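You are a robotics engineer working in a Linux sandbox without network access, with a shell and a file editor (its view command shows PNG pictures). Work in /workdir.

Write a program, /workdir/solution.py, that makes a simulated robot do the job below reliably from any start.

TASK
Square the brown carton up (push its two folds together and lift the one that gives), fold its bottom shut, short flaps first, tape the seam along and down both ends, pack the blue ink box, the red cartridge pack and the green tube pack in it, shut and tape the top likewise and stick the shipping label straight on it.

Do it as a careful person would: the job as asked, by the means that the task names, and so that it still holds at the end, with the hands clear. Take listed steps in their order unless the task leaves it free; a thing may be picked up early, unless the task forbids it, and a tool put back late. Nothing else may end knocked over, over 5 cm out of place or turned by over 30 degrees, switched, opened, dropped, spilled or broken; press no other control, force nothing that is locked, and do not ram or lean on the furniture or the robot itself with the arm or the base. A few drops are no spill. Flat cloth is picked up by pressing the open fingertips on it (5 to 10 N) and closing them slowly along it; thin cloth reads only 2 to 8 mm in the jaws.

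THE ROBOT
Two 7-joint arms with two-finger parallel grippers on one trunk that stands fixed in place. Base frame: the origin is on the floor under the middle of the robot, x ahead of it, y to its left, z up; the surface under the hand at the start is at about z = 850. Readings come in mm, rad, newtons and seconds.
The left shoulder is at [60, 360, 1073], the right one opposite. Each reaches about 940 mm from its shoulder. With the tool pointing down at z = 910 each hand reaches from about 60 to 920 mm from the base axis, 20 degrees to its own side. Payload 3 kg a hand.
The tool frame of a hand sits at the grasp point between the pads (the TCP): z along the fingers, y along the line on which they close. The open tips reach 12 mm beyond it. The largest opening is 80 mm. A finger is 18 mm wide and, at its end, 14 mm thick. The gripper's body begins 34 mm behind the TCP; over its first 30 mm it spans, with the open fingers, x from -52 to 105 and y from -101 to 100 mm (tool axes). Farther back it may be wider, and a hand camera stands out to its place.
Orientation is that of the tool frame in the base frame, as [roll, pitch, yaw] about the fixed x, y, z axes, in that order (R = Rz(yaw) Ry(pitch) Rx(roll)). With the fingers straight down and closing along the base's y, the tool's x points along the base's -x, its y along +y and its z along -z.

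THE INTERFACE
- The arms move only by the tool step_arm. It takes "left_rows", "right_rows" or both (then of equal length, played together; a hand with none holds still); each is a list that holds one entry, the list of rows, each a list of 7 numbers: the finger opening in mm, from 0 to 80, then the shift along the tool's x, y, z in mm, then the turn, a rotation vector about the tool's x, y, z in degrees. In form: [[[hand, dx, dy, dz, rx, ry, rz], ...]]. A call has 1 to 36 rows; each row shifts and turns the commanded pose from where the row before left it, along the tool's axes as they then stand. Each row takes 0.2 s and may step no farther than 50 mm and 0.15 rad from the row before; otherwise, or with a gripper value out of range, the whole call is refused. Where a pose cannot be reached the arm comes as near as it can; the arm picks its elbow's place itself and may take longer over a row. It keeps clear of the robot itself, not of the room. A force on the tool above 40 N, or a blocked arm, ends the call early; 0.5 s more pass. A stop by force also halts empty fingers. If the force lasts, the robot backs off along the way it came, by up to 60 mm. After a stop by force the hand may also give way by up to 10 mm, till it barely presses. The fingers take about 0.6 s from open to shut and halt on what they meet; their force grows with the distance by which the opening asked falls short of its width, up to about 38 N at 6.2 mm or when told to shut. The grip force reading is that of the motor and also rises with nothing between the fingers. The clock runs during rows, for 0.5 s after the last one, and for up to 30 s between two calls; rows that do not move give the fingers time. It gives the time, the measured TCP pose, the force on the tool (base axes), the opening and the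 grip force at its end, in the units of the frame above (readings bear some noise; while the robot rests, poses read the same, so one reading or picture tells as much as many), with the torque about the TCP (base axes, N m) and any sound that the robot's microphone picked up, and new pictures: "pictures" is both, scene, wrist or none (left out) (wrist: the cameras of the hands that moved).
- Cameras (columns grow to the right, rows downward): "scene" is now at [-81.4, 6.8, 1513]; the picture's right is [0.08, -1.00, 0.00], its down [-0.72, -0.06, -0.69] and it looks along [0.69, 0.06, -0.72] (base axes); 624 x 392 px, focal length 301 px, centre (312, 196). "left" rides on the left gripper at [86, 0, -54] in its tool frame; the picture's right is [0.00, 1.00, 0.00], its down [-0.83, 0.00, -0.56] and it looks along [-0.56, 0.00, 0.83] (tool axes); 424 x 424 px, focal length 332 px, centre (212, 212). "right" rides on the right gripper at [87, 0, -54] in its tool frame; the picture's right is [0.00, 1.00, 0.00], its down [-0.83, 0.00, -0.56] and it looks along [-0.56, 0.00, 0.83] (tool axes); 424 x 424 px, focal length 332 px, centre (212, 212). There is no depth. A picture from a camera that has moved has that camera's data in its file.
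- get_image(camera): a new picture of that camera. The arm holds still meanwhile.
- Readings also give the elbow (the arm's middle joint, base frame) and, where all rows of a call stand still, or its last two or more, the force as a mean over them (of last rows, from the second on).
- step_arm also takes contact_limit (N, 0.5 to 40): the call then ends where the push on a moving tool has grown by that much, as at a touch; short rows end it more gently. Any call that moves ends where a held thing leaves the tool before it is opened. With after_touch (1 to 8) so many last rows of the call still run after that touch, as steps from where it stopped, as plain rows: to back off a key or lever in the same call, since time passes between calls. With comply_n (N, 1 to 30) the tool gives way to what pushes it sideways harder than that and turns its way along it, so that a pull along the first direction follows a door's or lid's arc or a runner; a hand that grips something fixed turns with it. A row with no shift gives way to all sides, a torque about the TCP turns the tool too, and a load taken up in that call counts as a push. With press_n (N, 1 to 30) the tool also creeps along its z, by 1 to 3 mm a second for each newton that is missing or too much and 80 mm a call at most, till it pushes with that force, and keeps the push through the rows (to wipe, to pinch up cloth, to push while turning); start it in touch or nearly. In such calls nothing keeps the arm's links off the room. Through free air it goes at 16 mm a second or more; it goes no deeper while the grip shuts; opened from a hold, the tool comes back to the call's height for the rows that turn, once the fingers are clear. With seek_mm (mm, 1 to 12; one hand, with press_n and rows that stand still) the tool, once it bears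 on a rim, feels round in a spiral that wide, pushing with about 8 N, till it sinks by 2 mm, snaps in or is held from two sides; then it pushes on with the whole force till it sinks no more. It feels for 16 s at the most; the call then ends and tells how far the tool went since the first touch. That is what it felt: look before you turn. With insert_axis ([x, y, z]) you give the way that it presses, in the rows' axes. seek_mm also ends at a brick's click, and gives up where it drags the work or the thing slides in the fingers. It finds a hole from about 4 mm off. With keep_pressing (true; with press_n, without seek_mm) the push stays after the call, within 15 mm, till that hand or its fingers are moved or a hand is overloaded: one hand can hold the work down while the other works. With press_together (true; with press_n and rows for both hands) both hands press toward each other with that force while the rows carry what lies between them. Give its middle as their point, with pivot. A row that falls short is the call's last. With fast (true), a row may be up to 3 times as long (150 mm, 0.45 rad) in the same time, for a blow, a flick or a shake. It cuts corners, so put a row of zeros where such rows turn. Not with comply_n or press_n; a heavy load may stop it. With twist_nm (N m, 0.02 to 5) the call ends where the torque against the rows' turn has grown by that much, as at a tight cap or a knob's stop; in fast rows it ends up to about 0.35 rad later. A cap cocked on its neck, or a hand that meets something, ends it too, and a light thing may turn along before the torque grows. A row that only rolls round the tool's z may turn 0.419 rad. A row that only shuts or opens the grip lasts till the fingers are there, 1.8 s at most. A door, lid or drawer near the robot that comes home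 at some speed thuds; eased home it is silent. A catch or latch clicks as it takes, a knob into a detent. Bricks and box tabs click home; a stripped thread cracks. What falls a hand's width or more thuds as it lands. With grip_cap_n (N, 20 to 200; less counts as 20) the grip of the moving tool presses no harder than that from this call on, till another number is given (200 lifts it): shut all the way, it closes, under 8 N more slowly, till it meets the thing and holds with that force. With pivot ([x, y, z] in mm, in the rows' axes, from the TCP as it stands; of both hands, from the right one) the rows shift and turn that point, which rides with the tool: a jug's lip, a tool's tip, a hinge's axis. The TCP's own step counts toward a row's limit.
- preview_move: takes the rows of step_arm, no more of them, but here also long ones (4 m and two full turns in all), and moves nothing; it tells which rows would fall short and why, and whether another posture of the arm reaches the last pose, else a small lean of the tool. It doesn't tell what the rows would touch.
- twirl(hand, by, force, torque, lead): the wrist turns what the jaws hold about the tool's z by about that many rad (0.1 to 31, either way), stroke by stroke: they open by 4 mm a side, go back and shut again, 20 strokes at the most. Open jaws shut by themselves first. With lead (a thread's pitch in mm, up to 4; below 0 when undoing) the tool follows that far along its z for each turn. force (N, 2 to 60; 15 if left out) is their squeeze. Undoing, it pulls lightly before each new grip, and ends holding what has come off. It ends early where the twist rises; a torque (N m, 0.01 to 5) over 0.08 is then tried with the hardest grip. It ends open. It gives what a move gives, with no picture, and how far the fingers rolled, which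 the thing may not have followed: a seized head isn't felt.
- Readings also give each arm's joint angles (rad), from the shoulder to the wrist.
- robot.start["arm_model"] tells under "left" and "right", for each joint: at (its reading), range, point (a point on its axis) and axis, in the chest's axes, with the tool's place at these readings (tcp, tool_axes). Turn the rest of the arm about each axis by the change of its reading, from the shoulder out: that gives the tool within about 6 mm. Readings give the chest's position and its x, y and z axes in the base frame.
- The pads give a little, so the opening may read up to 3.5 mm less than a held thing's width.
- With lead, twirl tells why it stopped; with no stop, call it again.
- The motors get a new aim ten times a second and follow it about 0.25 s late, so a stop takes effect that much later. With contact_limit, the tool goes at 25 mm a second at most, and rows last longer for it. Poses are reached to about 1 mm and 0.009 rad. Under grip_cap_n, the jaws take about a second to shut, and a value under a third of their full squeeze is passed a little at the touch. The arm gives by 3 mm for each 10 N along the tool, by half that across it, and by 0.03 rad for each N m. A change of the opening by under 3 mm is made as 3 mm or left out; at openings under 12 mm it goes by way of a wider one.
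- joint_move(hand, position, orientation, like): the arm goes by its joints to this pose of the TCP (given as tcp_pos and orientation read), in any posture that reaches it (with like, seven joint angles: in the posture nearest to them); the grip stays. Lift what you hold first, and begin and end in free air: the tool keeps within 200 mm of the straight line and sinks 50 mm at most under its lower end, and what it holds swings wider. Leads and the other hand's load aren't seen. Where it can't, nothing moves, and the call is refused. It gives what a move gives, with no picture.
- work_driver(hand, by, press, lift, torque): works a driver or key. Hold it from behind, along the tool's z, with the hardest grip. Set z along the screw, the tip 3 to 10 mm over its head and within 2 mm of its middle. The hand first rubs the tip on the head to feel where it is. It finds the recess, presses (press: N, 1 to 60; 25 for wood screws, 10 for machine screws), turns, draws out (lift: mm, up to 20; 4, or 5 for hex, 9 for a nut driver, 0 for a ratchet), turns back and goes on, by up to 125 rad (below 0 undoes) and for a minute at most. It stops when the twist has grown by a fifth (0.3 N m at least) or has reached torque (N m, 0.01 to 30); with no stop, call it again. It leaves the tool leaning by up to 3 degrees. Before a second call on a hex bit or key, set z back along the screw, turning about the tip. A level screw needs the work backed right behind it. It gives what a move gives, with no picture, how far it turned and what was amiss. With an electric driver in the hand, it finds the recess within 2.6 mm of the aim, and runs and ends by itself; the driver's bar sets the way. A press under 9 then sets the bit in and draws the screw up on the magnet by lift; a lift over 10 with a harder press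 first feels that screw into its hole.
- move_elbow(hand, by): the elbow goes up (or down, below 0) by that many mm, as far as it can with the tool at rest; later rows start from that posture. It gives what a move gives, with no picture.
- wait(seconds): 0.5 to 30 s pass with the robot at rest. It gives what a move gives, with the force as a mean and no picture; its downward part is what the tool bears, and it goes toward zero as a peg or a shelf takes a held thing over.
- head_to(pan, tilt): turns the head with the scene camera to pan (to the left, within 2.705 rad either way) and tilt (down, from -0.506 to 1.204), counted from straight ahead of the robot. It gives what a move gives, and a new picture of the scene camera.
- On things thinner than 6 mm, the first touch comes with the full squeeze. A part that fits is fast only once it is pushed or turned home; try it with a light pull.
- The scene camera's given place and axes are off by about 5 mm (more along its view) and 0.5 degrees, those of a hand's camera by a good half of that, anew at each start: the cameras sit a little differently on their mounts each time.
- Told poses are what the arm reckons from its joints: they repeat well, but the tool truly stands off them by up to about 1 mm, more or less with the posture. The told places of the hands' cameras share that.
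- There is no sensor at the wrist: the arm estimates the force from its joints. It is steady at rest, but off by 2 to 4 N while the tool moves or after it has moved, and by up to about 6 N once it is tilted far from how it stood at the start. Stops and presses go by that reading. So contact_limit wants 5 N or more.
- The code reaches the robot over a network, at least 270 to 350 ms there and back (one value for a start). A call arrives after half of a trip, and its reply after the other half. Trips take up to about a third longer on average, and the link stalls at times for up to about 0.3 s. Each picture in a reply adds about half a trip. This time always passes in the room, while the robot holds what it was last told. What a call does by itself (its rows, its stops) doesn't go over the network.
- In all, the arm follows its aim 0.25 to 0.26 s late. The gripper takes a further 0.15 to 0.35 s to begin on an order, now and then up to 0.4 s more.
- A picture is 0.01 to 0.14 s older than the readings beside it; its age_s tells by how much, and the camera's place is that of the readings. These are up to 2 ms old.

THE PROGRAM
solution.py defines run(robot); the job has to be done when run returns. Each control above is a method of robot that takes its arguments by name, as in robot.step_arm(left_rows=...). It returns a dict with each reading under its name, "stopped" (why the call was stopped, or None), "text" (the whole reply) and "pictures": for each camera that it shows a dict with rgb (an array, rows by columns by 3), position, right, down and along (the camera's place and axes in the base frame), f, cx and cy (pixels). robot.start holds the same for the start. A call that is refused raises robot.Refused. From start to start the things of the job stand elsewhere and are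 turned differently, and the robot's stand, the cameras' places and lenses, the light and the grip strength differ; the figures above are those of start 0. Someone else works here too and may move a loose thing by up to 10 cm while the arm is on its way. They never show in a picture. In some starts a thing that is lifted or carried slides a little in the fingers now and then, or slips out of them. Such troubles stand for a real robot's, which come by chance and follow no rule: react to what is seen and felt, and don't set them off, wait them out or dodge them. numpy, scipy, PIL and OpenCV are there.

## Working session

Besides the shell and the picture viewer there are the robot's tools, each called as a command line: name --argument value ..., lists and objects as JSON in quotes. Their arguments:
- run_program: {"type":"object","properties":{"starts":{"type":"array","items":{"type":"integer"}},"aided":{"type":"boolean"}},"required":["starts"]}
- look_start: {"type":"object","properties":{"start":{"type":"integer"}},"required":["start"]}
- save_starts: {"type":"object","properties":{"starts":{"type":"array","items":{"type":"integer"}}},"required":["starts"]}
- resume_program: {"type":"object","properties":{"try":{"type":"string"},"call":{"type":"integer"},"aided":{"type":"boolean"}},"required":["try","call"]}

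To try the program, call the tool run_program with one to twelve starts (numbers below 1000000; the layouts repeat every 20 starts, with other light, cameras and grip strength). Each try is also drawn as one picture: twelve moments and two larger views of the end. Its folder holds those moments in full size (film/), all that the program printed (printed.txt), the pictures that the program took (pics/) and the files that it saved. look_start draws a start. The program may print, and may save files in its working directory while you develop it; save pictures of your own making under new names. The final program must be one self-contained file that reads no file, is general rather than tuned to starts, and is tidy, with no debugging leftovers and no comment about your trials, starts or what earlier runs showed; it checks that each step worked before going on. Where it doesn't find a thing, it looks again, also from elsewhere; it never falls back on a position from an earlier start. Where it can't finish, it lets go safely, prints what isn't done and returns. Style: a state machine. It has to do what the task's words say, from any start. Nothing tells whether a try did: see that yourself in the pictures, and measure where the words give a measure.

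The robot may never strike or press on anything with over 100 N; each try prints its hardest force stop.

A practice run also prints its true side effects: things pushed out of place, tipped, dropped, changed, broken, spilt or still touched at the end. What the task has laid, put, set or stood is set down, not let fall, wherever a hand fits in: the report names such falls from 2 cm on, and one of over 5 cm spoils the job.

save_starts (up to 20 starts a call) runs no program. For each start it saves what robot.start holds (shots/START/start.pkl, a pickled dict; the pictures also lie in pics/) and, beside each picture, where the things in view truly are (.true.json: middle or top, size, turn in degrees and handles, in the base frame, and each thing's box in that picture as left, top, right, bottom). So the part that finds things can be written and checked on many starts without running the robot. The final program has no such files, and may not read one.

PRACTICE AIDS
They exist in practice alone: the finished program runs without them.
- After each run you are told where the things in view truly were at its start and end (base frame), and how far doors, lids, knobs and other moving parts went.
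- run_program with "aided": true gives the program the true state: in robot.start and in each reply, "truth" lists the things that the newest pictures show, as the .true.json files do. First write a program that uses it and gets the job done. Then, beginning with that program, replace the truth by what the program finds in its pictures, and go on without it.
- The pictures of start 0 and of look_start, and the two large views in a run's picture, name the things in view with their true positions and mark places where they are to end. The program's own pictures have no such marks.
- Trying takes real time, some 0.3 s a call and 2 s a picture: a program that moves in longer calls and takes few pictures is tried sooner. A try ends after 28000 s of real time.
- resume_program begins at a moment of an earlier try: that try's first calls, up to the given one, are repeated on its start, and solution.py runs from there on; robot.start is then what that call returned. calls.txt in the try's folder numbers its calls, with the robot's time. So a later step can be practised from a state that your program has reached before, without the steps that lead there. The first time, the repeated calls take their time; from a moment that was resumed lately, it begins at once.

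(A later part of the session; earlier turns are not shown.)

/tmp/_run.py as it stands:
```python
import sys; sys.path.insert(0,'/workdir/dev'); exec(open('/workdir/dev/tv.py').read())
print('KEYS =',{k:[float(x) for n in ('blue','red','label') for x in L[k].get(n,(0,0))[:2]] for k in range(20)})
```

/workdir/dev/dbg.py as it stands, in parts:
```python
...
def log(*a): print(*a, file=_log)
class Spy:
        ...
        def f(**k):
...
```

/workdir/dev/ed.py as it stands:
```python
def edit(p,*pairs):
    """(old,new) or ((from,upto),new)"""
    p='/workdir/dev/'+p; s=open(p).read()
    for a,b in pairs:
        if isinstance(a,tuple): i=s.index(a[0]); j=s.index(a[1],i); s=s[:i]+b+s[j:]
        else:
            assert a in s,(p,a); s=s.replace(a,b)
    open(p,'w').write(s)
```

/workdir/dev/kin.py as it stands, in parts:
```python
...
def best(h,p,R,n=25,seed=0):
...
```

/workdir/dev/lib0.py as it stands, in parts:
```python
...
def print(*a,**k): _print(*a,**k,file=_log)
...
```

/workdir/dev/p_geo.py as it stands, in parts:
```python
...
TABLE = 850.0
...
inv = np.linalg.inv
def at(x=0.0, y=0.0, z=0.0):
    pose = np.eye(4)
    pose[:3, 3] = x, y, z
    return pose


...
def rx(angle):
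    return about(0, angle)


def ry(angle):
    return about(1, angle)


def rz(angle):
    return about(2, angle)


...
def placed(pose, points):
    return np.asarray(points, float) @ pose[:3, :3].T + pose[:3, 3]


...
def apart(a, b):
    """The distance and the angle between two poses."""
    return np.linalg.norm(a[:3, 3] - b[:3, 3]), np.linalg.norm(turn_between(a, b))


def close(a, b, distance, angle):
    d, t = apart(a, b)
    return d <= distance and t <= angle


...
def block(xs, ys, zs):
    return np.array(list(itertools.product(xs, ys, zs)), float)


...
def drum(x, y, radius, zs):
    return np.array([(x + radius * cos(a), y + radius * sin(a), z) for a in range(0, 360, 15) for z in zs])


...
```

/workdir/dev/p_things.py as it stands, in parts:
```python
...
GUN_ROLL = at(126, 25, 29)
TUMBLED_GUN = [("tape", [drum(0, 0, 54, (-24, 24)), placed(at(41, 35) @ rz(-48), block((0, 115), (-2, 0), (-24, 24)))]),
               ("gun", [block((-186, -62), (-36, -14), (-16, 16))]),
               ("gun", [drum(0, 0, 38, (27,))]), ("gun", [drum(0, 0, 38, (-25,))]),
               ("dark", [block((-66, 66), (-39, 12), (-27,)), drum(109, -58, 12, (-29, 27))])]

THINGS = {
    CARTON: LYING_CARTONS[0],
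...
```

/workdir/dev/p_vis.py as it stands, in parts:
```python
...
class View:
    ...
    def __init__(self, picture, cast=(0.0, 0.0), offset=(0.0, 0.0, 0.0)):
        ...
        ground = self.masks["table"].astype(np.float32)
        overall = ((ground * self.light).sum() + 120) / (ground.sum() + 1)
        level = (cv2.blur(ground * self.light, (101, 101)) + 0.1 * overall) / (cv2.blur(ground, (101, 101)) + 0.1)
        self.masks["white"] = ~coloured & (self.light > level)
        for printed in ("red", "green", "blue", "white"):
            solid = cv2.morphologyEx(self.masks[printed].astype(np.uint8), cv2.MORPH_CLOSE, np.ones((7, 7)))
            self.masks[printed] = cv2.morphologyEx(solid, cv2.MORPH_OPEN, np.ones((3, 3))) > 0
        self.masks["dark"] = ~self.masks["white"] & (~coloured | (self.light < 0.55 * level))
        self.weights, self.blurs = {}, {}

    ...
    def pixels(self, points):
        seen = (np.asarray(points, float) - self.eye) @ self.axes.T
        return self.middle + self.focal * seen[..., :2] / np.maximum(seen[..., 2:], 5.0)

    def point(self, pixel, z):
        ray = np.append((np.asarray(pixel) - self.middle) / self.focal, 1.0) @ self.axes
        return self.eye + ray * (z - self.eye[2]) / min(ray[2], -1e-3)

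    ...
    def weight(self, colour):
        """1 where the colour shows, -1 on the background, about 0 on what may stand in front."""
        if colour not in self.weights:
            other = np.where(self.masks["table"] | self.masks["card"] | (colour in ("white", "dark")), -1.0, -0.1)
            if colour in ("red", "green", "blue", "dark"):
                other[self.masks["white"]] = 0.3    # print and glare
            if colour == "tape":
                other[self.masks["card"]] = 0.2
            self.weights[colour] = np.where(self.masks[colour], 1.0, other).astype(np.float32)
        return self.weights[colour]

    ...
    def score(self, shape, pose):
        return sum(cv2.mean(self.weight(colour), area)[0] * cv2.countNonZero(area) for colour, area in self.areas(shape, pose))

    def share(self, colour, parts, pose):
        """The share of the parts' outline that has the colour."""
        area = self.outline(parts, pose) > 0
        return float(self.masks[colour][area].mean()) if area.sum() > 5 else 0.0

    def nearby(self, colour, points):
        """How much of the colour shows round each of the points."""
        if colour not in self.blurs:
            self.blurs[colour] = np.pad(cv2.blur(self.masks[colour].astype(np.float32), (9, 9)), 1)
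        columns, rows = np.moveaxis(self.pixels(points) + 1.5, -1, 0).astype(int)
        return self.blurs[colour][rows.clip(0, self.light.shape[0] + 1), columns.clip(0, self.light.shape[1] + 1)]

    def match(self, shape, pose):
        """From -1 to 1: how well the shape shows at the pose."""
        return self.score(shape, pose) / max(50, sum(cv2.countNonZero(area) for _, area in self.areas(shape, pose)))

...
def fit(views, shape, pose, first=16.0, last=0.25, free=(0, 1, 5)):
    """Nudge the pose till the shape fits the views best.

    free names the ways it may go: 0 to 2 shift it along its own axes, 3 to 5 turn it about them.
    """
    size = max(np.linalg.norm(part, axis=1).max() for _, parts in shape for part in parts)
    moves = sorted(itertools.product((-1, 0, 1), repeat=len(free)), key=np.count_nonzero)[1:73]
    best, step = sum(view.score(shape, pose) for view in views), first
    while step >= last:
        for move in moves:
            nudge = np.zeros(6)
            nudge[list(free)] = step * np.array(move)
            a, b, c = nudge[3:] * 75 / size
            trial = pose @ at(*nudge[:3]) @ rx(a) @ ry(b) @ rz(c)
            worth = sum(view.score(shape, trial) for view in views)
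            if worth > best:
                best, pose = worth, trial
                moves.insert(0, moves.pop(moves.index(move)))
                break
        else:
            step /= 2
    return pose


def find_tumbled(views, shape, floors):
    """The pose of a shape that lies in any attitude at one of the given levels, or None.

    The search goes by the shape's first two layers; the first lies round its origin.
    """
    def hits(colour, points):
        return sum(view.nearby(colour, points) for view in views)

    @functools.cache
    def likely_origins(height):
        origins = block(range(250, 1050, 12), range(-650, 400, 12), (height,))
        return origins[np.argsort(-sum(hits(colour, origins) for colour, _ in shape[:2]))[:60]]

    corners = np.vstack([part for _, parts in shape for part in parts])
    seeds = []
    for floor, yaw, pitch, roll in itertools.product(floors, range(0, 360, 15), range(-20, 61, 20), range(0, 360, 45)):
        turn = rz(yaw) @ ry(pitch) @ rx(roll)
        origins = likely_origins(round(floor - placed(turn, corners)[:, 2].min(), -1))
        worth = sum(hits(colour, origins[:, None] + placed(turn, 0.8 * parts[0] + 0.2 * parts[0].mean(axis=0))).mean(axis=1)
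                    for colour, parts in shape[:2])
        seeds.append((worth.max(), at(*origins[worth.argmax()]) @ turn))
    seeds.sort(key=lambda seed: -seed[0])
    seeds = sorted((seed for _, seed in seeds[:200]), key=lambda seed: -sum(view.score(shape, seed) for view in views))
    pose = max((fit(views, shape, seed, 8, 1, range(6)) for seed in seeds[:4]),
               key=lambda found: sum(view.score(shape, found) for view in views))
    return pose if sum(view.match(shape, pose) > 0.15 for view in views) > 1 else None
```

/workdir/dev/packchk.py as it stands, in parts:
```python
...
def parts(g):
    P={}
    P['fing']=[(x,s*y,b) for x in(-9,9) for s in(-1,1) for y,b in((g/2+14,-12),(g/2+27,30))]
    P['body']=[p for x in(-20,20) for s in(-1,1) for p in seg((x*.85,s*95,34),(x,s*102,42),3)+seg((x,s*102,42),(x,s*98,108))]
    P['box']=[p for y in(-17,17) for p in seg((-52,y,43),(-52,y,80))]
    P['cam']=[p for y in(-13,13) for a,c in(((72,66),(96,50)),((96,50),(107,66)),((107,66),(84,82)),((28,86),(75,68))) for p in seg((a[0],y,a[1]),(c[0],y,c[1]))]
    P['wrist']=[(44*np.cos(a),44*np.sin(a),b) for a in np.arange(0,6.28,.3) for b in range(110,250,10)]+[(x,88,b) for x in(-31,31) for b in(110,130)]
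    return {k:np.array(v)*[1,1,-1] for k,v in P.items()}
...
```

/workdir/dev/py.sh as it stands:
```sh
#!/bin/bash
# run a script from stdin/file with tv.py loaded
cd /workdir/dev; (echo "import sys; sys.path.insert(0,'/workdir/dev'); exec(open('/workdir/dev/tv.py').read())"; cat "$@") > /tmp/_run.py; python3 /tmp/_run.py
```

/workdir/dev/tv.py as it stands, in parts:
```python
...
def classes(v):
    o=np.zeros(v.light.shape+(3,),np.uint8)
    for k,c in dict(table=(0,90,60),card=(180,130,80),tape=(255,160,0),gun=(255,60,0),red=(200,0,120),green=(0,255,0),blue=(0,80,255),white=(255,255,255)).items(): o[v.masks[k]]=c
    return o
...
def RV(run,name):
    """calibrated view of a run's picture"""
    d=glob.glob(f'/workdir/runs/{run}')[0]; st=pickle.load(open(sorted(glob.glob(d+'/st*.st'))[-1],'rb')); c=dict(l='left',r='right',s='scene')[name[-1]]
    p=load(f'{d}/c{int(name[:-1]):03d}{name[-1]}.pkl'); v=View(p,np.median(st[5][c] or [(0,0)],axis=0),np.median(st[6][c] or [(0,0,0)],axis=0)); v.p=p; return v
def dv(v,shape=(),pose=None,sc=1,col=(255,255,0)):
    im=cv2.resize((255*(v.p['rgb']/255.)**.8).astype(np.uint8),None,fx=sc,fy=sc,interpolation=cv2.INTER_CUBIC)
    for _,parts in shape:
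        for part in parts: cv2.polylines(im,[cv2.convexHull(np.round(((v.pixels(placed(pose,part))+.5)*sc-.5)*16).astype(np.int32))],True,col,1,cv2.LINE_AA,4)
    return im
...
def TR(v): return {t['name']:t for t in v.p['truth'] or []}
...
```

```bash
cd /workdir
cat > dev/tb.py <<'E'
# benchmark set for find_tumbled
import re
def tumbled_sets():
    out=[]
    for d in sorted(glob.glob('/workdir/runs/0[7-9]*_start*')+glob.glob('/workdir/runs/1*_start*')):
        if not os.path.exists(d+'/log.txt'): continue
        for m in re.finditer(r'NOTE tumbled (\d+)',open(d+'/log.txt').read()):
            n=int(m.group(1)); fs=sorted(f for f in glob.glob(d+'/c*.pkl') if n-9<int(f[-8:-5])<=n)
            names=[os.path.basename(f)[1:5] for f in fs]
            while names and names[0][-1]!='s': names.pop(0)
            if len(names)>=3: out.append((d.split('/')[-1],names))
    return out
def gtruth(vs):
    for v in vs:
        g=TR(v).get('red tape gun')
        if g: return g
def judge(roll,g):
    if roll is None: return 'none' if g is not None and g['centre'][2]>800 else 'ok'
    if g is None or g['centre'][2]<800: return 'FALSE'
    gun=roll@inv(GUN_ROLL); h=np.array(g['handles'][0]); c=np.array(g['centre'])
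    tilt=np.degrees(np.arccos(gun[2,2]))
    return f"{np.linalg.norm(placed(gun,(0,0,29))-h):.0f} c{placed(inv(gun),c).round()} tilt {tilt:.0f}/{g['tilt']:.0f}"
E
cat > /tmp/a.py <<'E'
exec(open('/workdir/dev/tb.py').read())
from multiprocessing import Pool
def one(a):
    run,names=a
    vs=[RV(run,n) for n in names]; g=gtruth(vs); t=time.process_time()
    roll=find_tumbled(vs,TUMBLED_GUN,(TABLE,TABLE+vs[0].p['rim']))
    return f"{run[:3]}_{run[-2:]} {names[-1]} {g and np.array(g['handles'][0]).astype(int)} {judge(roll,g)} {[] if roll is None else [int(100*v.match(TUMBLED_GUN,roll)) for v in vs]} {time.process_time()-t:.0f}s"
print(os.cpu_count())
with Pool(4) as p:
    for l in p.map(one,tumbled_sets()): print(l)
E
dev/py.sh /tmp/a.py 2>&1 | sed 's/  */ /g'
```

```text
2
071_59 096r [ 845 -107 881] 4 c[91. 15. 31.] tilt 7/3 [29, 55, 59, 49] 9s
071_59 118r [ 823 -128 879] 4 c[91. 16. 29.] tilt 5/0 [60, 63, 65, 51] 10s
071_59 135r [ 823 -128 879] 4 c[91. 16. 31.] tilt 6/0 [58, 63, 67, 50] 11s
071_59 152r [ 823 -128 879] 4 c[92. 15. 30.] tilt 5/0 [60, 62, 67, 51] 10s
071_59 169r [ 823 -128 879] 4 c[91. 16. 29.] tilt 7/0 [61, 63, 68, 50] 11s
071_59 186r [ 823 -128 879] 4 c[91. 16. 31.] tilt 7/0 [59, 64, 68, 50] 10s
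072_43 138r [ 711 -318 871] 2 c[94. 23. 28.] tilt 177/176 [38, 48, 47, 20] 13s
072_43 167r [ 461 -321 879] 9 c[93. 19. 29.] tilt 6/0 [46, 66, 63, 34] 10s
073_59 096r [ 845 -107 881] 4 c[91. 15. 30.] tilt 8/3 [31, 53, 58, 49] 10s
073_59 118r [ 653 -256 879] 5 c[89. 14. 31.] tilt 2/0 [48, 60, 67, 32] 10s
074_48 099r [800 13 871] 7 c[90. 19. 26.] tilt 174/176 [0, 40, 43, 53] 10s
074_48 121r [ 528 -242 871] 5 c[91. 15. 27.] tilt 173/176 [34, 33, 40, 32] 10s
074_48 148r [ 483 -354 879] 9 c[92. 14. 31.] tilt 6/0 [40, 63, 56, 48] 10s
075_57 109r None FALSE [-8, 9, 20, 33] 9s
075_57 131r [666 162 879] 51 c[95. 5. 29.] tilt 4/0 [-15, 19, 5, 46] 10s
075_57 153r [ 607 -193 879] 11 c[92. 15. 30.] tilt 7/0 [35, 61, 73, 27] 10s
075_57 178r [ 442 -279 879] 6 c[90. 15. 32.] tilt 7/0 [26, 66, 62, 37] 11s
076_57 109r None FALSE [-12, 17, 12, 49] 11s
076_57 126r None FALSE [-17, 17, 11, 48] 9s
076_57 143r None FALSE [-15, 17, 10, 49] 10s
076_57 160r None FALSE [-11, 17, 12, 51] 9s
076_57 177r None FALSE [-20, 21, 10, 41] 10s
076_57 199r [ 510 -184 879] 6 c[94. 17. 29.] tilt 6/0 [-23, 20, 67, 28] 10s
077_57 109r None FALSE [-13, 17, 11, 48] 10s
077_57 132r [666 162 879] 4 c[91. 15. 29.] tilt 1/0 [17, 30, 60, 58] 11s
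077_57 154r [ 582 -218 879] 8 c[93. 16. 28.] tilt 4/0 [35, 61, 77, 9] 9s
077_57 179r [ 440 -285 879] 10 c[91. 15. 29.] tilt 8/0 [34, 67, 61, 37] 10s
078_40 104r None FALSE [44, 29, 58, 43] 11s
078_40 125r None FALSE [40, 28, 55, 45] 11s
078_40 146r None FALSE [45, 29, 55, 43] 11s
078_40 167r None FALSE [44, 29, 56, 44] 11s
078_40 188r None FALSE [13, 28, 0, 65] 10s
078_41 137r [ 391 -241 879] 11 c[92. 17. 31.] tilt 7/0 [64, 43, 72, 46] 12s
078_44 296r None FALSE [19, 22, 0, 64] 13s
078_44 319r None ok [] 12s
078_44 341r None FALSE [20, 19, 0, 65] 10s
078_44 364r None FALSE [-3, 36, 0, 63] 11s
078_44 386r None FALSE [18, 22, 0, 64] 11s
078_45 310r [ 362 -315 879] 15 c[92. 17. 21.] tilt 4/0 [52, 45, 38, 56] 10s
079_40 105r [ 735 -301 879] 6 c[89. 15. 32.] tilt 4/0 [52, 76, 72, 65] 10s
079_44 325r [804 -2 879] 9 c[91. 12. 32.] tilt 1/0 [17, 58, 65, 64] 11s
079_44 347r [804 -2 879] 5 c[90. 14. 32.] tilt 2/0 [16, 55, 64, 66] 9s
079_44 369r [804 -2 879] 6 c[89. 14. 31.] tilt 2/0 [16, 55, 65, 65] 10s
079_44 391r [804 -2 879] 8 c[90. 13. 32.] tilt 3/0 [16, 57, 64, 65] 9s
079_44 413r [803 -2 879] 9 c[90. 13. 31.] tilt 1/0 [19, 58, 64, 64] 9s
079_53 297r [924 -30 923] 4 c[92. 18. 32.] tilt 21/18 [36, 62, 59, 9] 11s
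079_53 321r [ 727 -235 879] 3 c[94. 15. 31.] tilt 4/0 [53, 58, 50, 10] 8s
079_55 102r [ 659 -103 882] 5 c[91. 12. 37.] tilt 102/90 [0, 26, 75, 49] 9s
079_55 122r [ 659 -103 882] 5 c[90. 12. 37.] tilt 102/90 [0, 25, 76, 49] 9s
079_55 143r [ 665 -318 885] 8 c[86. 19. 29.] tilt 79/90 [-14, 26, 34, 40] 9s
079_55 164r [ 668 -323 888] 7 c[88. 14. 34.] tilt 104/90 [-14, 36, 14, 63] 9s
079_55 185r [ 671 -324 882] 8 c[86. 15. 40.] tilt 112/90 [-29, 30, 0, 77] 9s
079_56 086r [ 410 -348 879] 11 c[90. 16. 28.] tilt 6/0 [40, 69, 61, 6] 9s
082_44 129r [ 927 -280 956] 468 c[ 80. 325. -315.] tilt 34/151 [16, 5, 71, 33] 11s
082_44 149r [ 927 -280 956] 467 c[ 72. 336. -305.] tilt 32/151 [16, 4, 72, 35] 12s
082_44 169r [ 927 -280 956] 467 c[ 77. 328. -311.] tilt 33/151 [15, 4, 71, 33] 11s
082_44 192r [ 927 -280 956] 9 c[88. 19. 35.] tilt 153/151 [24, 12, 43, 33] 9s
082_44 220r [ 678 -236 879] 2 c[93. 16. 30.] tilt 2/0 [51, 60, 52, 61] 10s
082_46 123r [ 826 -250 882] 11 c[80. 24. 38.] tilt 104/90 [25, 24, 30, 57] 9s
082_46 144r [ 715 -345 882] 9 c[85. 22. 35.] tilt 98/90 [-8, 19, 5, 42] 8s
082_46 166r [ 715 -345 882] 8 c[86. 22. 36.] tilt 100/90 [-3, 20, 3, 44] 9s
082_46 188r [ 715 -344 882] 9 c[85. 22. 34.] tilt 99/90 [-2, 19, 5, 42] 10s
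082_46 208r [ 715 -344 882] 7 c[87. 22. 36.] tilt 101/90 [-4, 20, 3, 45] 8s
082_50 294r [ 799 133 1005] 12 c[87. 19. 32.] tilt 96/90 [21, 29, 82, 72] 9s
082_50 318r [698 -65 871] 2 c[93. 16. 27.] tilt 163/176 [10, 48, 43, 64] 9s
082_53 301r [ 895 -215 879] 3 c[91. 20. 31.] tilt 2/0 [44, 62, 56, 62] 9s
082_53 325r [ 652 -320 879] 2 c[92. 17. 30.] tilt 1/0 [52, 45, 59, 44] 10s
082_55 101r [ 651 -321 871] 294 c[ 143. -321. 104.] tilt 125/176 [28, 28, 78, 36] 11s
082_55 122r [ 651 -321 871] 6 c[93. 17. 26.] tilt 169/176 [45, 42, 28, 31] 12s
082_55 143r [ 651 -321 871] 4 c[94. 16. 27.] tilt 170/176 [44, 42, 27, 31] 9s
082_55 164r [ 594 -318 871] 7 c[90. 17. 25.] tilt 172/176 [45, 34, 26, 24] 10s
082_55 191r [ 444 -280 879] 5 c[91. 14. 35.] tilt 6/0 [55, 64, 61, 39] 9s
```

```bash
cd /workdir; ls runs/082_start50/c3[34]*.png; cat > /tmp/a.py <<'E'
exec(open('/workdir/dev/tb.py').read())
S={(r[:3]+r[-2:],n[-1]):(r,n) for r,n in tumbled_sets()}
rows=[]
for r,n in [S['08244','129r'],S['08255','101r'],S['08246','144r'],('082_start50',['336s','338r','340r','342r'])]:
    vs=[RV(r,k) for k in n]
    rows.append(np.hstack([cv2.resize(dv(v)[:,100:560] if i==0 else dv(v),(400 if i==0 else 340,340)) for i,v in enumerate(vs)]))
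cv2.imwrite('/tmp/m.png',np.vstack(rows)[...,::-1])
E
dev/py.sh /tmp/a.py
```

```text
runs/082_start50/c330l.png
runs/082_start50/c331r.png
runs/082_start50/c336s.png
runs/082_start50/c338r.png
runs/082_start50/c340r.png
runs/082_start50/c342r.png
runs/082_start50/c343s.png
runs/082_start50/c347s.png
runs/082_start50/c349l.png
```

View /tmp/m.png

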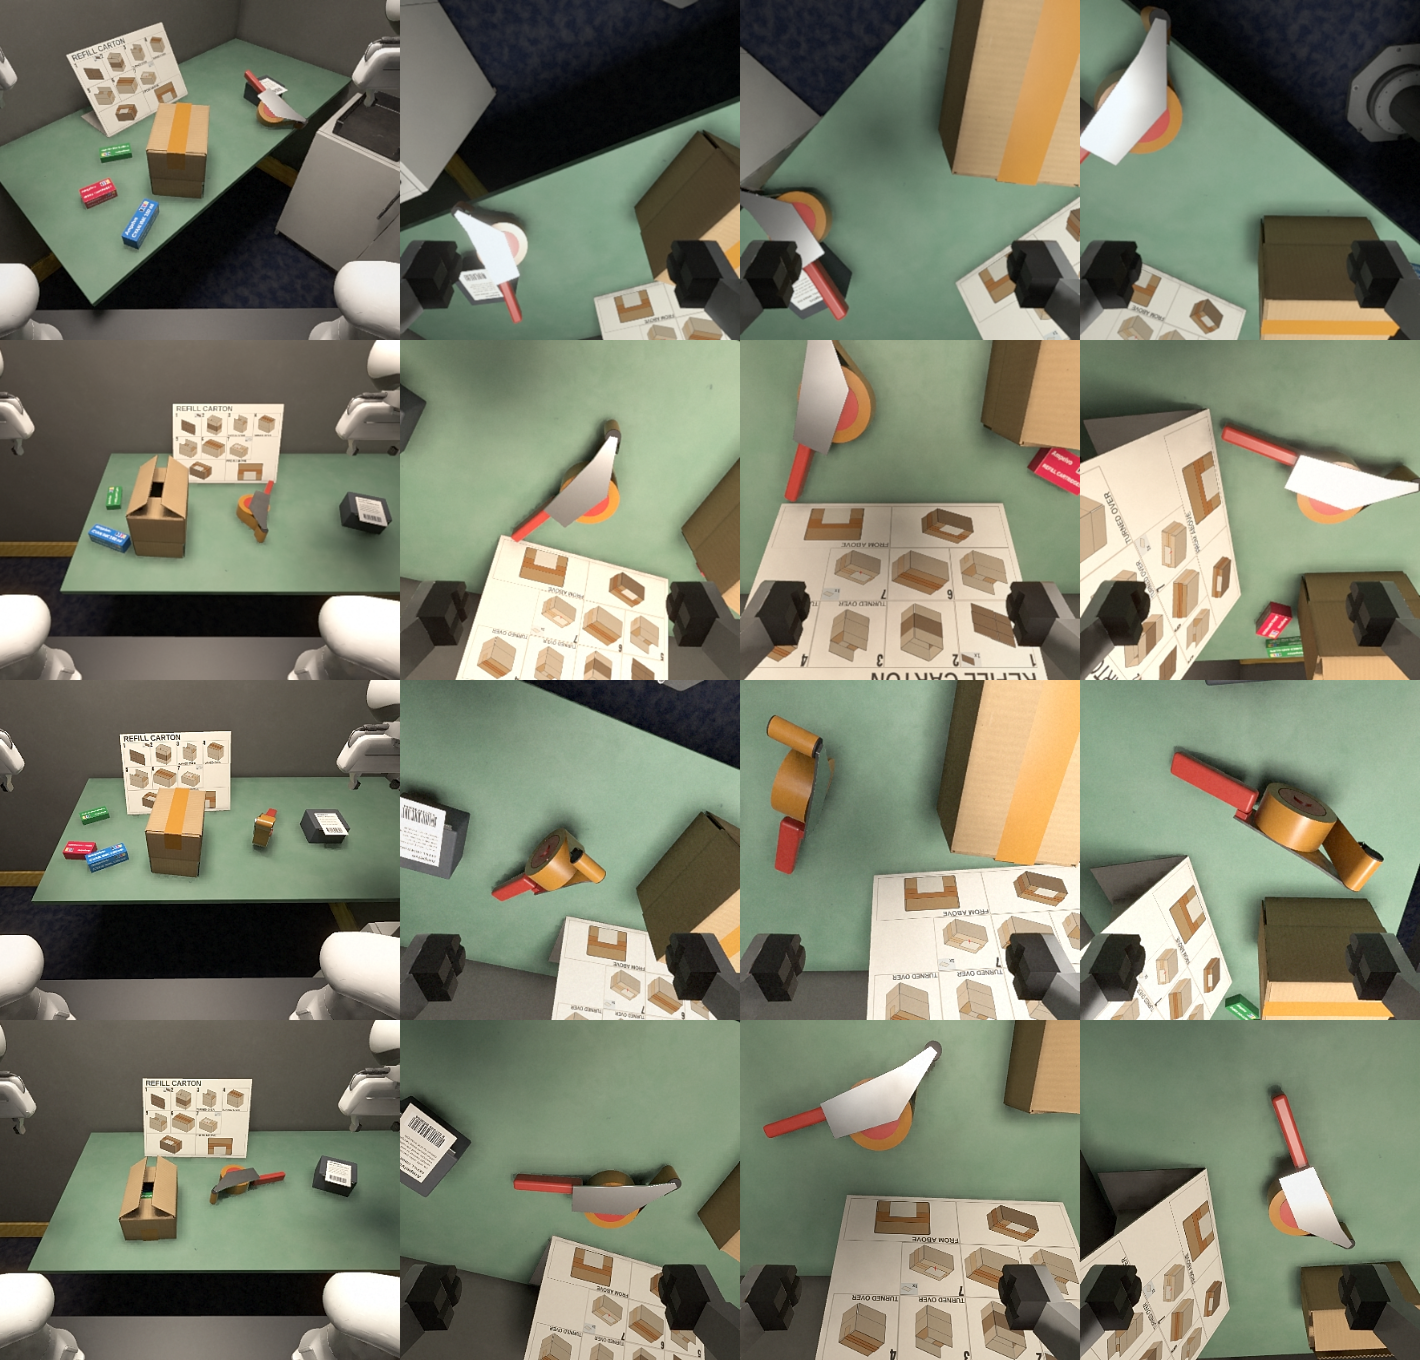

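```bash
cd /workdir; cat > /tmp/a.py <<'E'
exec(open('/workdir/dev/tb.py').read())
S={(r[:3]+r[-2:],n[-1]):(r,n) for r,n in tumbled_sets()}
rows=[]
for r,n in [S['08244','129r'],S['08246','144r'],('082_start50',['336s','338r','340r','342r'])]:
    vs=[RV(r,k) for k in n]; print(gtruth(vs))
    rows.append(np.hstack([cv2.resize(classes(v)[:,100:560] if i==0 else classes(v),(400 if i==0 else 340,340)) for i,v in enumerate(vs)]))
cv2.imwrite('/tmp/m.png',np.vstack(rows)[...,::-1])
E
dev/py.sh /tmp/a.py
```

```text
{'name': 'red tape gun', 'centre': [851.0, -320.0, 915.0], 'size': [307.0, 125.0, 58.0], 'yaw': -142.0, 'tilt': 151, 'foot_top_z': [812.0, 1018.0], 'handles': [[927.0, -280.0, 956.0]]}
{'name': 'red tape gun', 'centre': [631.0, -303.0, 899.0], 'size': [307.0, 125.0, 58.0], 'yaw': 154.0, 'tilt': 90, 'foot_top_z': [786.0, 1013.0], 'handles': [[715.0, -345.0, 882.0]]}
{'name': 'red tape gun', 'centre': [589.0, -211.0, 877.0], 'size': [307.0, 125.0, 58.0], 'yaw': 107.0, 'tilt': 176, 'foot_top_z': [837.0, 918.0], 'handles': [[600.0, -306.0, 871.0]]}
```

View /tmp/m.png

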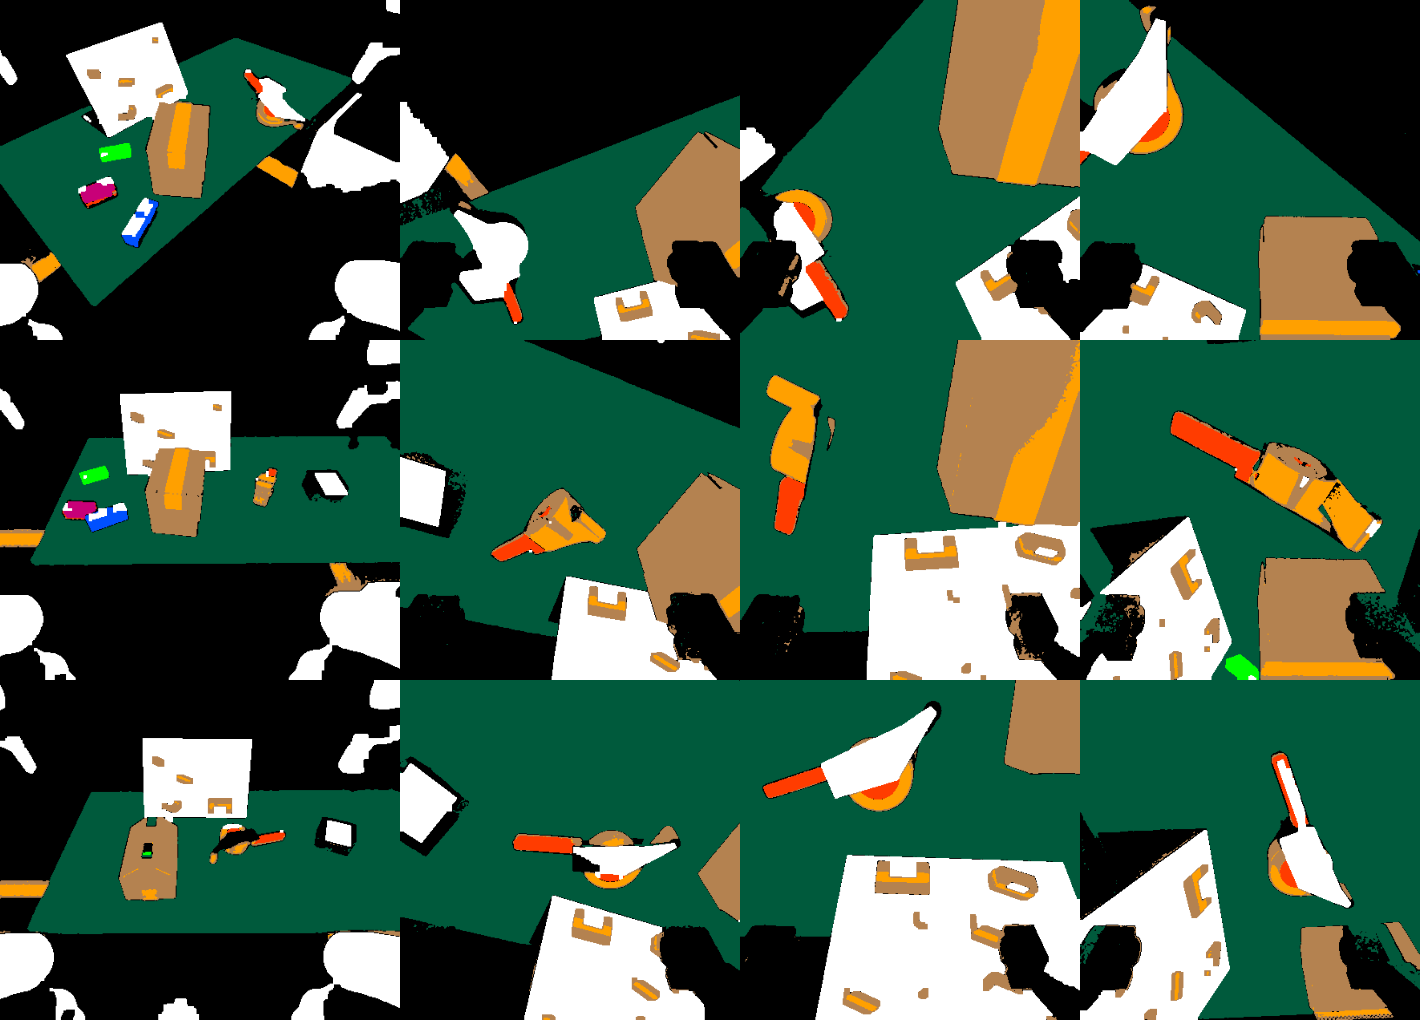

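```bash
cd /workdir; cat >> dev/tb.py <<'E'
def true_gun(g):
    """gun pose from truth (handle, centre, yaw, tilt)"""
    from scipy.optimize import least_squares
    h=np.array(g['handles'][0]); c=np.array(g['centre']); best=None
    def P(a): return at(*h)@rz(g['yaw'])@ry(a[0])@rx(a[1])@at(z=-29)
    for r in (10,80,-80,170,-170):
        s=least_squares(lambda a:np.r_[placed(P(a),(93.5,17,29))-c,np.degrees(np.arccos(P(a)[2,2].clip(-1,1)))-g['tilt']],[0,r])
        if best is None or s.cost<best.cost: best=s
    return P(best.x)
E
cat > /tmp/a.py <<'E'
exec(open('/workdir/dev/tb.py').read())
def ortho(v,G,plane):
    a,b=np.meshgrid(np.arange(-75,262,.5),np.arange(95,-62,-.5))
    P=np.stack(plane(a,b),-1); px=v.pixels(placed(G,P)).astype(np.float32)
    im=cv2.remap(dv(v),px[...,0],px[...,1],cv2.INTER_LINEAR)
    for x in range(-60,261,20): cv2.line(im,(int((x+75)*2),0),(int((x+75)*2),400),(0,0,255) if x%100 else (255,255,0),1) if x%20==0 else 0
    for y in range(-60,96,20): cv2.line(im,(0,int((95-y)*2)),(700,int((95-y)*2)),(0,0,255) if y else (255,255,0),1)
    return im
v=RV('082_start50','340r'); G=true_gun(gtruth([v])); v2=RV('082_start50','342r')
w=RV('082_start46','144r'); H=true_gun(gtruth([w])); print(H); w2=RV('082_start46','142r')
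u=RV('082_start53','301r'); U=true_gun(gtruth([u]))
e=RV('079_start55','100r'); E=true_gun(gtruth([e])); print(E)
ims=[ortho(v,G,lambda a,b:(a,b,0*a)),ortho(v2,G,lambda a,b:(a,b,0*a)),ortho(w,H,lambda a,b:(a,0*a-11,b)),ortho(w2,H,lambda a,b:(a,0*a-30,b)),ortho(u,U,lambda a,b:(a,b,0*a+54)),ortho(e,E,lambda a,b:(a,0*a+25,b))]
cv2.imwrite('/tmp/m.png',np.vstack([np.hstack(ims[i:i+2]) for i in (0,2,4)])[...,::-1])
E
dev/py.sh /tmp/a.py
```

```text
[[  -0.8   -0.3   -0.4  727.8]
 [   0.4    0.2   -0.9 -319. ]
 [   0.4   -0.9   -0.   882.1]
 [   0.     0.     0.     1. ]]
[[ -0.9  -0.4  -0.1 660.5]
 [  0.    0.   -1.  -74. ]
 [  0.4  -0.9  -0.  882. ]
 [  0.    0.    0.    1. ]]
```

View /tmp/m.png

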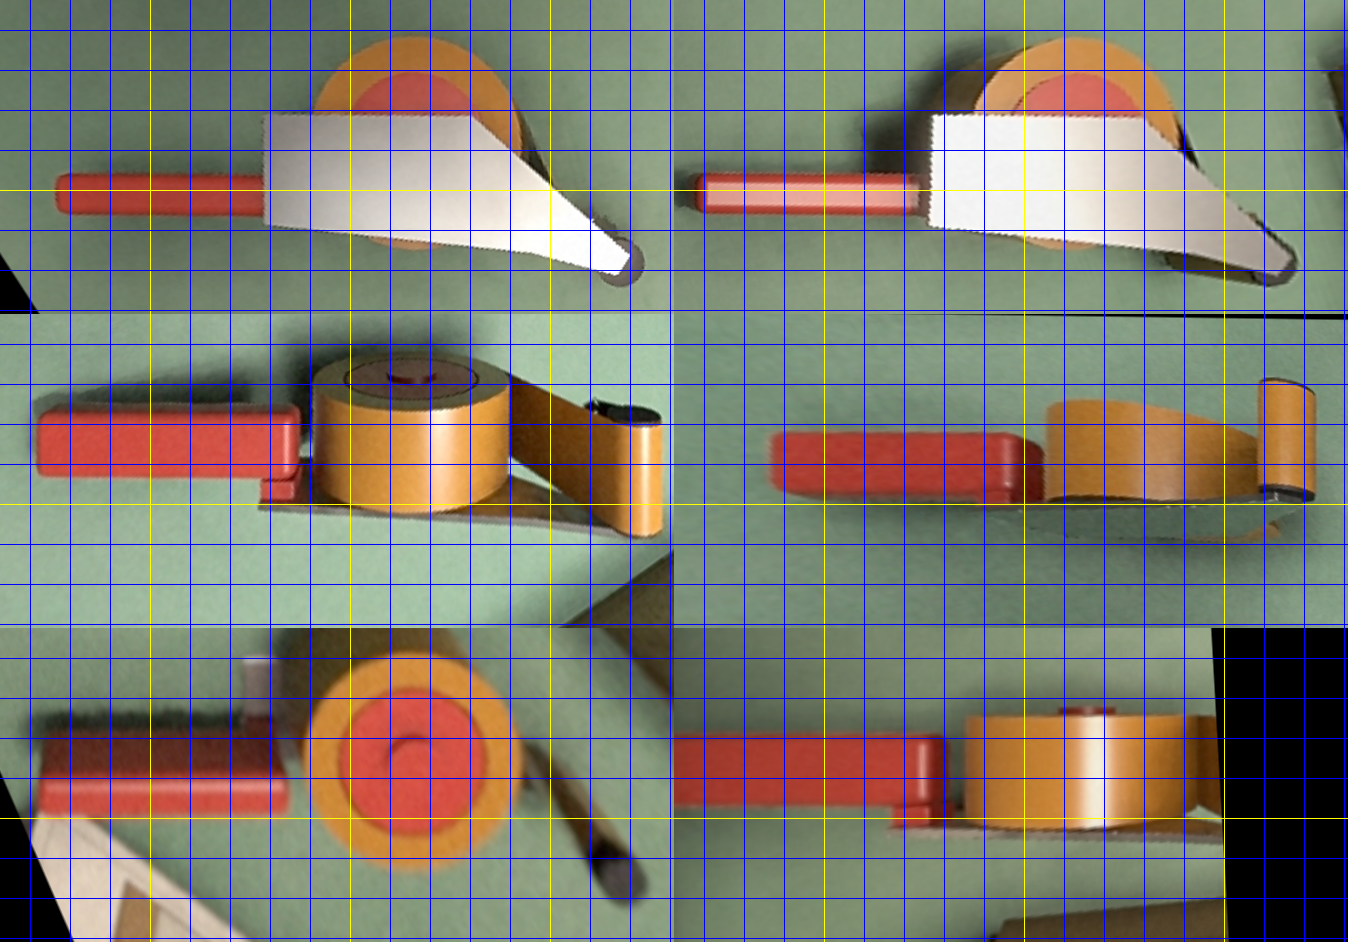

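```bash
cd /workdir; cat > /tmp/e.py <<'E'
import sys; sys.path.insert(0,'/workdir/dev')
from ed import edit
edit('p_things.py',(('TUMBLED_GUN = ','THINGS = {'),'''TUMBLED_GUN = [("gun", [block((-186, -59), (-36, -14), (-16, 16))]),
               ("tape", [drum(0, 0, 53, (-25, 25)), drum(109, -58, 12, (-27, 27)),
                         placed(at(40, 35) @ rz(-56), block((0, 100), (-1, 0), (-24, 24)))]),
               ("gun", [drum(0, 0, 37, (25,))]), ("gun", [drum(0, 0, 37, (-25,))]),
               ("mirror", [np.array([(-73, 15, -29), (33, 15, -29), (110, -62, -29), (-73, -40, -29)])])]

'''))
s=open('/workdir/dev/p_vis.py').read()
s=s[:s.index('def find_tumbled')]+'''def find_tumbled(views, shape, top):
    """The pose of a shape that lies in any attitude between the table and that height, or None.

    The search goes by the colour of the shape's first layer, and by the table that its parts hide.
    """
    def hits(colour, points):
        return sum(view.nearby(colour, points) for view in views)

    def worth(pose):
        return sum(view.pixel_area(pose) * view.score(shape, pose) for view in views)

    colour, (mark,) = shape[0]
    middle = mark.mean(axis=0)
    samples = [0.6 * part[::1 + len(part) // 8] + 0.4 * part.mean(axis=0) - middle for _, parts in shape[:2] for part in parts]
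    places = block(range(250, 1100, 10), range(-700, 400, 10), np.arange(TABLE + 20, top, 12))
    places = places[np.argsort(-hits(colour, places))[:150], None]
    seeds = []
    for yaw, pitch, roll in itertools.product(range(0, 360, 15), range(-40, 61, 20), range(0, 360, 45)):
        turn = rz(yaw) @ ry(pitch) @ rx(roll)
        votes = (hits(colour, places + placed(turn, samples[0])).mean(axis=1)
                 + 0.5 * hits(shape[1][0], places + placed(turn, samples[1])).mean(axis=1)
                 - 2 * hits("table", places + placed(turn, np.vstack(samples))).mean(axis=1))
        seeds.append((votes.max(), at(*places[votes.argmax(), 0]) @ turn @ at(*-middle)))
    seeds = sorted((seed for _, seed in sorted(seeds, key=lambda seed: seed[0])[-150:]), key=worth)
    pose = max((fit(views, shape, seed, 8, 1, range(6)) for seed in seeds[-4:]), key=worth)
    return pose if sum(view.share(colour, [mark], pose) > 0.35 for view in views) > 1 else None

'''
open('/workdir/dev/p_vis.py','w').write(s)
edit('p_vis.py',('''            self.weights[colour] = np.where(self.masks[colour], 1.0, other).astype(np.float32)
''','''            self.weights[colour] = np.where(self.masks[colour], 0.4 if colour == "mirror" else 1.0, other).astype(np.float32)
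'''),
('''        self.weights, self.blurs''','''        self.masks["mirror"] = ~self.masks["table"]
        self.weights, self.blurs'''),
('''    def point(self, pixel, z):''','''    def pixel_area(self, pose):
        return np.sum((pose[:3, 3] - self.eye) ** 2) / self.focal ** 2

    def point(self, pixel, z):'''),
('''    best, step = sum(view.score(shape, pose) for view in views), first
''','''    votes = [view.pixel_area(pose) for view in views]
    best, step = np.dot(votes, [view.score(shape, pose) for view in views]), first
'''),
('''            worth = sum(view.score(shape, trial) for view in views)
''','''            worth = np.dot(votes, [view.score(shape, trial) for view in views])
'''))
E
python3 /tmp/e.py; cat >> dev/tb.py <<'E'
def bench_sets():
    S=tumbled_sets()+[('082_start50',['336s','338r','340r','342r'])]; out=[]; last=None
    for r,n in S:
        g=gtruth([RV(r,k) for k in n[::-1][:2]]); key=(r[-2:],g and tuple(np.round(np.array(g['handles'][0])/3)))
        if key not in [k for k,_ in out]: out.append((key,(r,n)))
    return [x for _,x in out]
def bench_one(a):
    run,names=a
    vs=[RV(run,n) for n in names]; g=gtruth(vs); t=time.process_time()
    roll=find_tumbled(vs,TUMBLED_GUN,TABLE+vs[0].p['rim']+100)
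    s=f"{run[:3]}_{run[-2:]} {names[-1]} "
    if roll is None: return s+f"none {g and g['handles']}"
    if g: T=true_gun(g)@GUN_ROLL; s+=f"t{g['tilt']:.0f} e{np.round(apart(T,roll)).astype(int)} h{np.linalg.norm(placed(T,(-168,-25,0))-placed(roll,(-168,-25,0))):.0f}"
    else: s+=f"FALSE? {roll[:3,3].astype(int)}"
    return s+f" {[int(10*v.share('gun',TUMBLED_GUN[0][1],roll)) for v in vs]} w{sum(v.pixel_area(roll)*v.score(TUMBLED_GUN,roll) for v in vs)/1000:.0f} {time.process_time()-t:.0f}s"
E
cat > dev/tbench.py <<'E'
exec(open('/workdir/dev/tb.py').read())
from multiprocessing import Pool
with Pool(2) as p: o=p.map(bench_one,bench_sets())
for i in range(0,len(o),2): print(' | '.join(o[i:i+2]).replace(', ',','))
E
dev/py.sh /workdir/dev/tbench.py 2>&1 | sed 's/  */ /g'
```

```text
071_59 096r t3 e[163 159] h180 [5,4,5,4] w22 8s | 071_59 118r t0 e[6 1] h6 [6,5,7,6] w42 7s
072_43 138r t176 e[3 0] h4 [4,4,6,5] w36 9s | 072_43 167r t0 e[3 4] h10 [7,7,7,5] w42 8s
073_59 118r t0 e[7 1] h6 [6,7,7,5] w46 10s | 074_48 099r t176 e[5 3] h14 [0,4,6,3] w34 8s
074_48 121r t176 e[5 4] h7 [6,5,7,4] w32 8s | 074_48 148r t0 e[6 2] h4 [6,7,7,6] w46 9s
075_57 109r none None | 075_57 131r none [[666.0,162.0,879.0]]
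075_57 153r t0 e[5 3] h12 [7,7,7,7] w45 8s | 075_57 178r t0 e[4 4] h10 [6,7,7,5] w41 7s
076_57 199r t0 e[127 158] h195 [0,5,5,2] w15 10s | 077_57 154r t0 e[7 2] h11 [6,7,7,6] w42 11s
077_57 179r t0 e[5 3] h8 [6,7,7,5] w40 10s | 078_40 104r none None
078_41 137r t0 e[30 99] h189 [1,9,3,4] w7 9s | 078_44 296r none None
078_45 310r t0 e[145 153] h186 [3,5,9,9] w10 10s | 079_40 105r t0 e[12 3] h10 [7,7,7,6] w54 11s
079_44 325r t0 e[6 3] h12 [1,6,7,6] w45 12s | 079_53 297r t18 e[ 4 25] h7 [5,6,6,1] w35 11s
079_53 321r t0 e[2 1] h1 [6,6,7,6] w38 12s | 079_55 102r t90 e[6 5] h6 [4,6,9,8] w33 10s
079_55 143r t90 e[3 2] h6 [4,7,8,8] w24 11s | 079_55 164r t90 e[248 172] h89 [2,5,7,6] w21 12s
079_55 185r t90 e[249 169] h86 [2,4,7,5] w20 10s | 079_56 086r t0 e[5 6] h16 [7,8,7,5] w37 11s
082_44 129r t151 e[5 9] h7 [5,5,6,1] w33 11s | 082_44 220r t0 e[2 1] h3 [5,6,8,6] w43 11s
082_46 123r t90 e[6 9] h7 [2,6,7,8] w30 11s | 082_46 144r t90 e[3 5] h4 [2,6,8,8] w27 10s
082_50 294r t90 e[ 6 179] h10 [3,3,7,9] w52 9s | 082_50 318r t176 e[2 5] h8 [6,7,6,7] w38 11s
082_53 301r t0 e[4 2] h6 [5,6,5,7] w47 10s | 082_53 325r t0 e[2 1] h3 [5,5,7,4] w43 10s
082_55 101r t176 e[6 4] h7 [3,4,5,5] w31 13s | 082_55 164r t176 e[6 6] h8 [3,5,5,3] w30 12s
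082_55 191r t0 e[6 2] h4 [7,7,7,5] w46 11s | 082_50 342r t176 e[4 7] h4 [5,6,6,3] w30 11s
```

```bash
cd /workdir; cat > /tmp/a.py <<'E'
exec(open('/workdir/dev/tb.py').read())
from multiprocessing import Pool
def one(a):
    run,names=a
    views=[RV(run,n) for n in names]; g=gtruth(views); shape=TUMBLED_GUN; top=TABLE+views[0].p['rim']+100
    if not g: return ''
    T=true_gun(g)@GUN_ROLL
    def hits(colour, points): return sum(view.nearby(colour, points) for view in views)
    def worth(pose): return sum(view.pixel_area(pose) * view.score(shape, pose) for view in views)
    colour, (mark,) = shape[0]; middle = mark.mean(axis=0)
    samples = [0.6 * part[::1 + len(part) // 9] + 0.4 * part.mean(axis=0) - middle for _, parts in shape[:2] for part in parts]
    places = block(range(250, 1100, 10), range(-700, 400, 10), np.arange(TABLE + 20, top, 12))
    places = places[np.argsort(-hits(colour, places))[:200], None]
    R=[];V=[]
    for yaw, pitch, roll in itertools.product(range(0, 360, 12), range(-40, 61, 20), range(0, 360, 45)):
        turn = rz(yaw) @ ry(pitch) @ rx(roll); R.append(turn)
        V.append([hits(colour, places + placed(turn, samples[0])).mean(axis=1),hits('tape', places + placed(turn, samples[1])).mean(axis=1),hits("table", places + placed(turn, np.vstack(samples))).mean(axis=1)])
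    V=np.array(V); o=[]
    for w in ((1,.5,-2),(1,1,-1),(1,1,-.5),(1,.5,-.3)):
        v=np.einsum('ijk,j->ik',V,w); idx=np.argsort(-v.max(1))[:300]
        seeds=sorted((at(*places[v[i].argmax(),0])@R[i]@at(*-middle) for i in idx),key=lambda s:-worth(s))
        o.append(next((k for k,s in enumerate(seeds) if close(s,T,35,35)),-1))
    return f"{run[:3]}_{run[-2:]} {names[-1]} d{np.linalg.norm(places[:,0]-placed(T,middle),axis=1).min():.0f} w{worth(T)/1000:.0f} {o}" if max(o)>0 or min(o)<0 else ''
with Pool(2) as p: print('\n'.join(x for x in p.map(one,bench_sets()) if x))
E
dev/py.sh /tmp/a.py
```

```text
072_43 167r d5 w37 [1, 1, 0, 0]
074_48 099r d1 w30 [3, 3, 4, 3]
075_57 131r d5 w11 [35, 18, 8, -1]
075_57 178r d5 w35 [1, 0, 0, 0]
076_57 199r d4 w24 [4, 3, -1, -1]
078_41 137r d13 w44 [-1, -1, -1, -1]
078_45 310r d34 w25 [-1, -1, -1, -1]
079_55 143r d5 w22 [2, 3, 3, 2]
079_55 164r d7 w25 [1, 1, 1, 1]
079_55 185r d5 w23 [6, 7, 5, 4]
082_44 129r d5 w30 [0, 2, 2, 0]
082_46 123r d4 w27 [1, 0, 0, 1]
082_50 294r d4 w27 [19, 3, 3, 3]
```

```bash
cd /workdir; cat > /tmp/e.py <<'E'
import sys; sys.path.insert(0,'/workdir/dev')
s=open('/workdir/dev/p_vis.py').read()
s=s[:s.index('    colour, (mark,) = shape[0]')]+'''    colour, marked = shape[0]
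    marks = [parts[0].mean(axis=0) for layer, parts in shape if layer == colour]
    samples = [0.6 * part[::1 + len(part) // 9] + 0.4 * part.mean(axis=0) for _, parts in shape[:2] for part in parts]
    places = block(range(250, 1100, 10), range(-700, 400, 10), np.arange(TABLE + 20, top, 12))
    places = places[np.argsort(-hits(colour, places))[:150], None]
    seeds = []
    for yaw, pitch, roll in itertools.product(range(0, 360, 12), range(-40, 61, 20), range(0, 360, 45)):
        turn = rz(yaw) @ ry(pitch) @ rx(roll)
        origins = np.vstack([places[::1 + 3 * index] - mark for index, mark in enumerate(placed(turn, marks))])
        votes = (sum(hits(layer, origins + placed(turn, points)).mean(axis=1) for (layer, _), points in zip(shape[:2], samples))
                 - hits("table", origins + placed(turn, np.vstack(samples))).mean(axis=1))
        seeds.append((votes.max(), at(*origins[votes.argmax(), 0]) @ turn))
    poses = [seed for _, seed in sorted(seeds, key=lambda seed: seed[0])[-300:]]
    for count, first, last in ((12, 8, 8), (3, 4, 1)):
        poses = [fit(views, shape, pose, first, last, range(6)) for pose in sorted(poses, key=worth)[-count:]]
    pose = max(poses, key=worth)
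    return pose if sum(view.share(colour, marked, pose) > 0.35 for view in views) > 1 else None

'''
open('/workdir/dev/p_vis.py','w').write(s)
E
python3 /tmp/e.py; dev/py.sh /workdir/dev/tbench.py 2>&1 | sed 's/  */ /g; s/ \[[0-9,]*\] w/ w/g'
```

```text
071_59 096r t3 e[7 2] h6 w36 20s | 071_59 118r t0 e[6 2] h9 w42 19s
072_43 138r t176 e[2 1] h5 w36 19s | 072_43 167r t0 e[3 4] h12 w42 18s
073_59 118r t0 e[6 1] h6 w46 17s | 074_48 099r t176 e[5 4] h16 w34 17s
074_48 121r t176 e[5 3] h4 w32 19s | 074_48 148r t0 e[6 3] h5 w46 19s
075_57 109r none None | 075_57 131r none [[666.0,162.0,879.0]]
075_57 153r t0 e[6 2] h11 w44 16s | 075_57 178r t0 e[4 3] h9 w41 15s
076_57 199r t0 e[117 173] h194 w16 20s | 077_57 154r t0 e[6 2] h12 w42 21s
077_57 179r t0 e[5 4] h12 w40 19s | 078_40 104r none None
078_41 137r t0 e[4 4] h9 w48 17s | 078_44 296r none None
078_45 310r t0 e[12 4] h18 w33 20s | 079_40 105r t0 e[11 3] h9 w54 18s
079_44 325r t0 e[6 4] h12 w45 19s | 079_53 297r t18 e[ 4 24] h5 w35 17s
079_53 321r t0 e[2 2] h1 w38 21s | 079_55 102r t90 e[5 4] h7 w33 20s
079_55 143r t90 e[4 2] h7 w24 18s | 079_55 164r t90 e[4 4] h7 w27 16s
079_55 185r t90 e[251 171] h85 w21 20s | 079_56 086r t0 e[5 7] h18 w37 20s
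082_44 129r t151 e[4 9] h6 w33 19s | 082_44 220r t0 e[2 1] h2 w43 16s
082_46 123r t90 e[7 9] h6 w30 15s | 082_46 144r t90 e[3 4] h4 w27 19s
082_50 294r t90 e[ 7 179] h8 w53 21s | 082_50 318r t176 e[2 4] h9 w38 21s
082_53 301r t0 e[4 2] h6 w47 17s | 082_53 325r t0 e[2 1] h3 w43 16s
082_55 101r t176 e[6 4] h6 w33 27s | 082_55 164r t176 e[6 6] h8 w30 20s
082_55 191r t0 e[6 2] h4 w46 18s | 082_50 342r t176 e[3 5] h7 w30 19s
```

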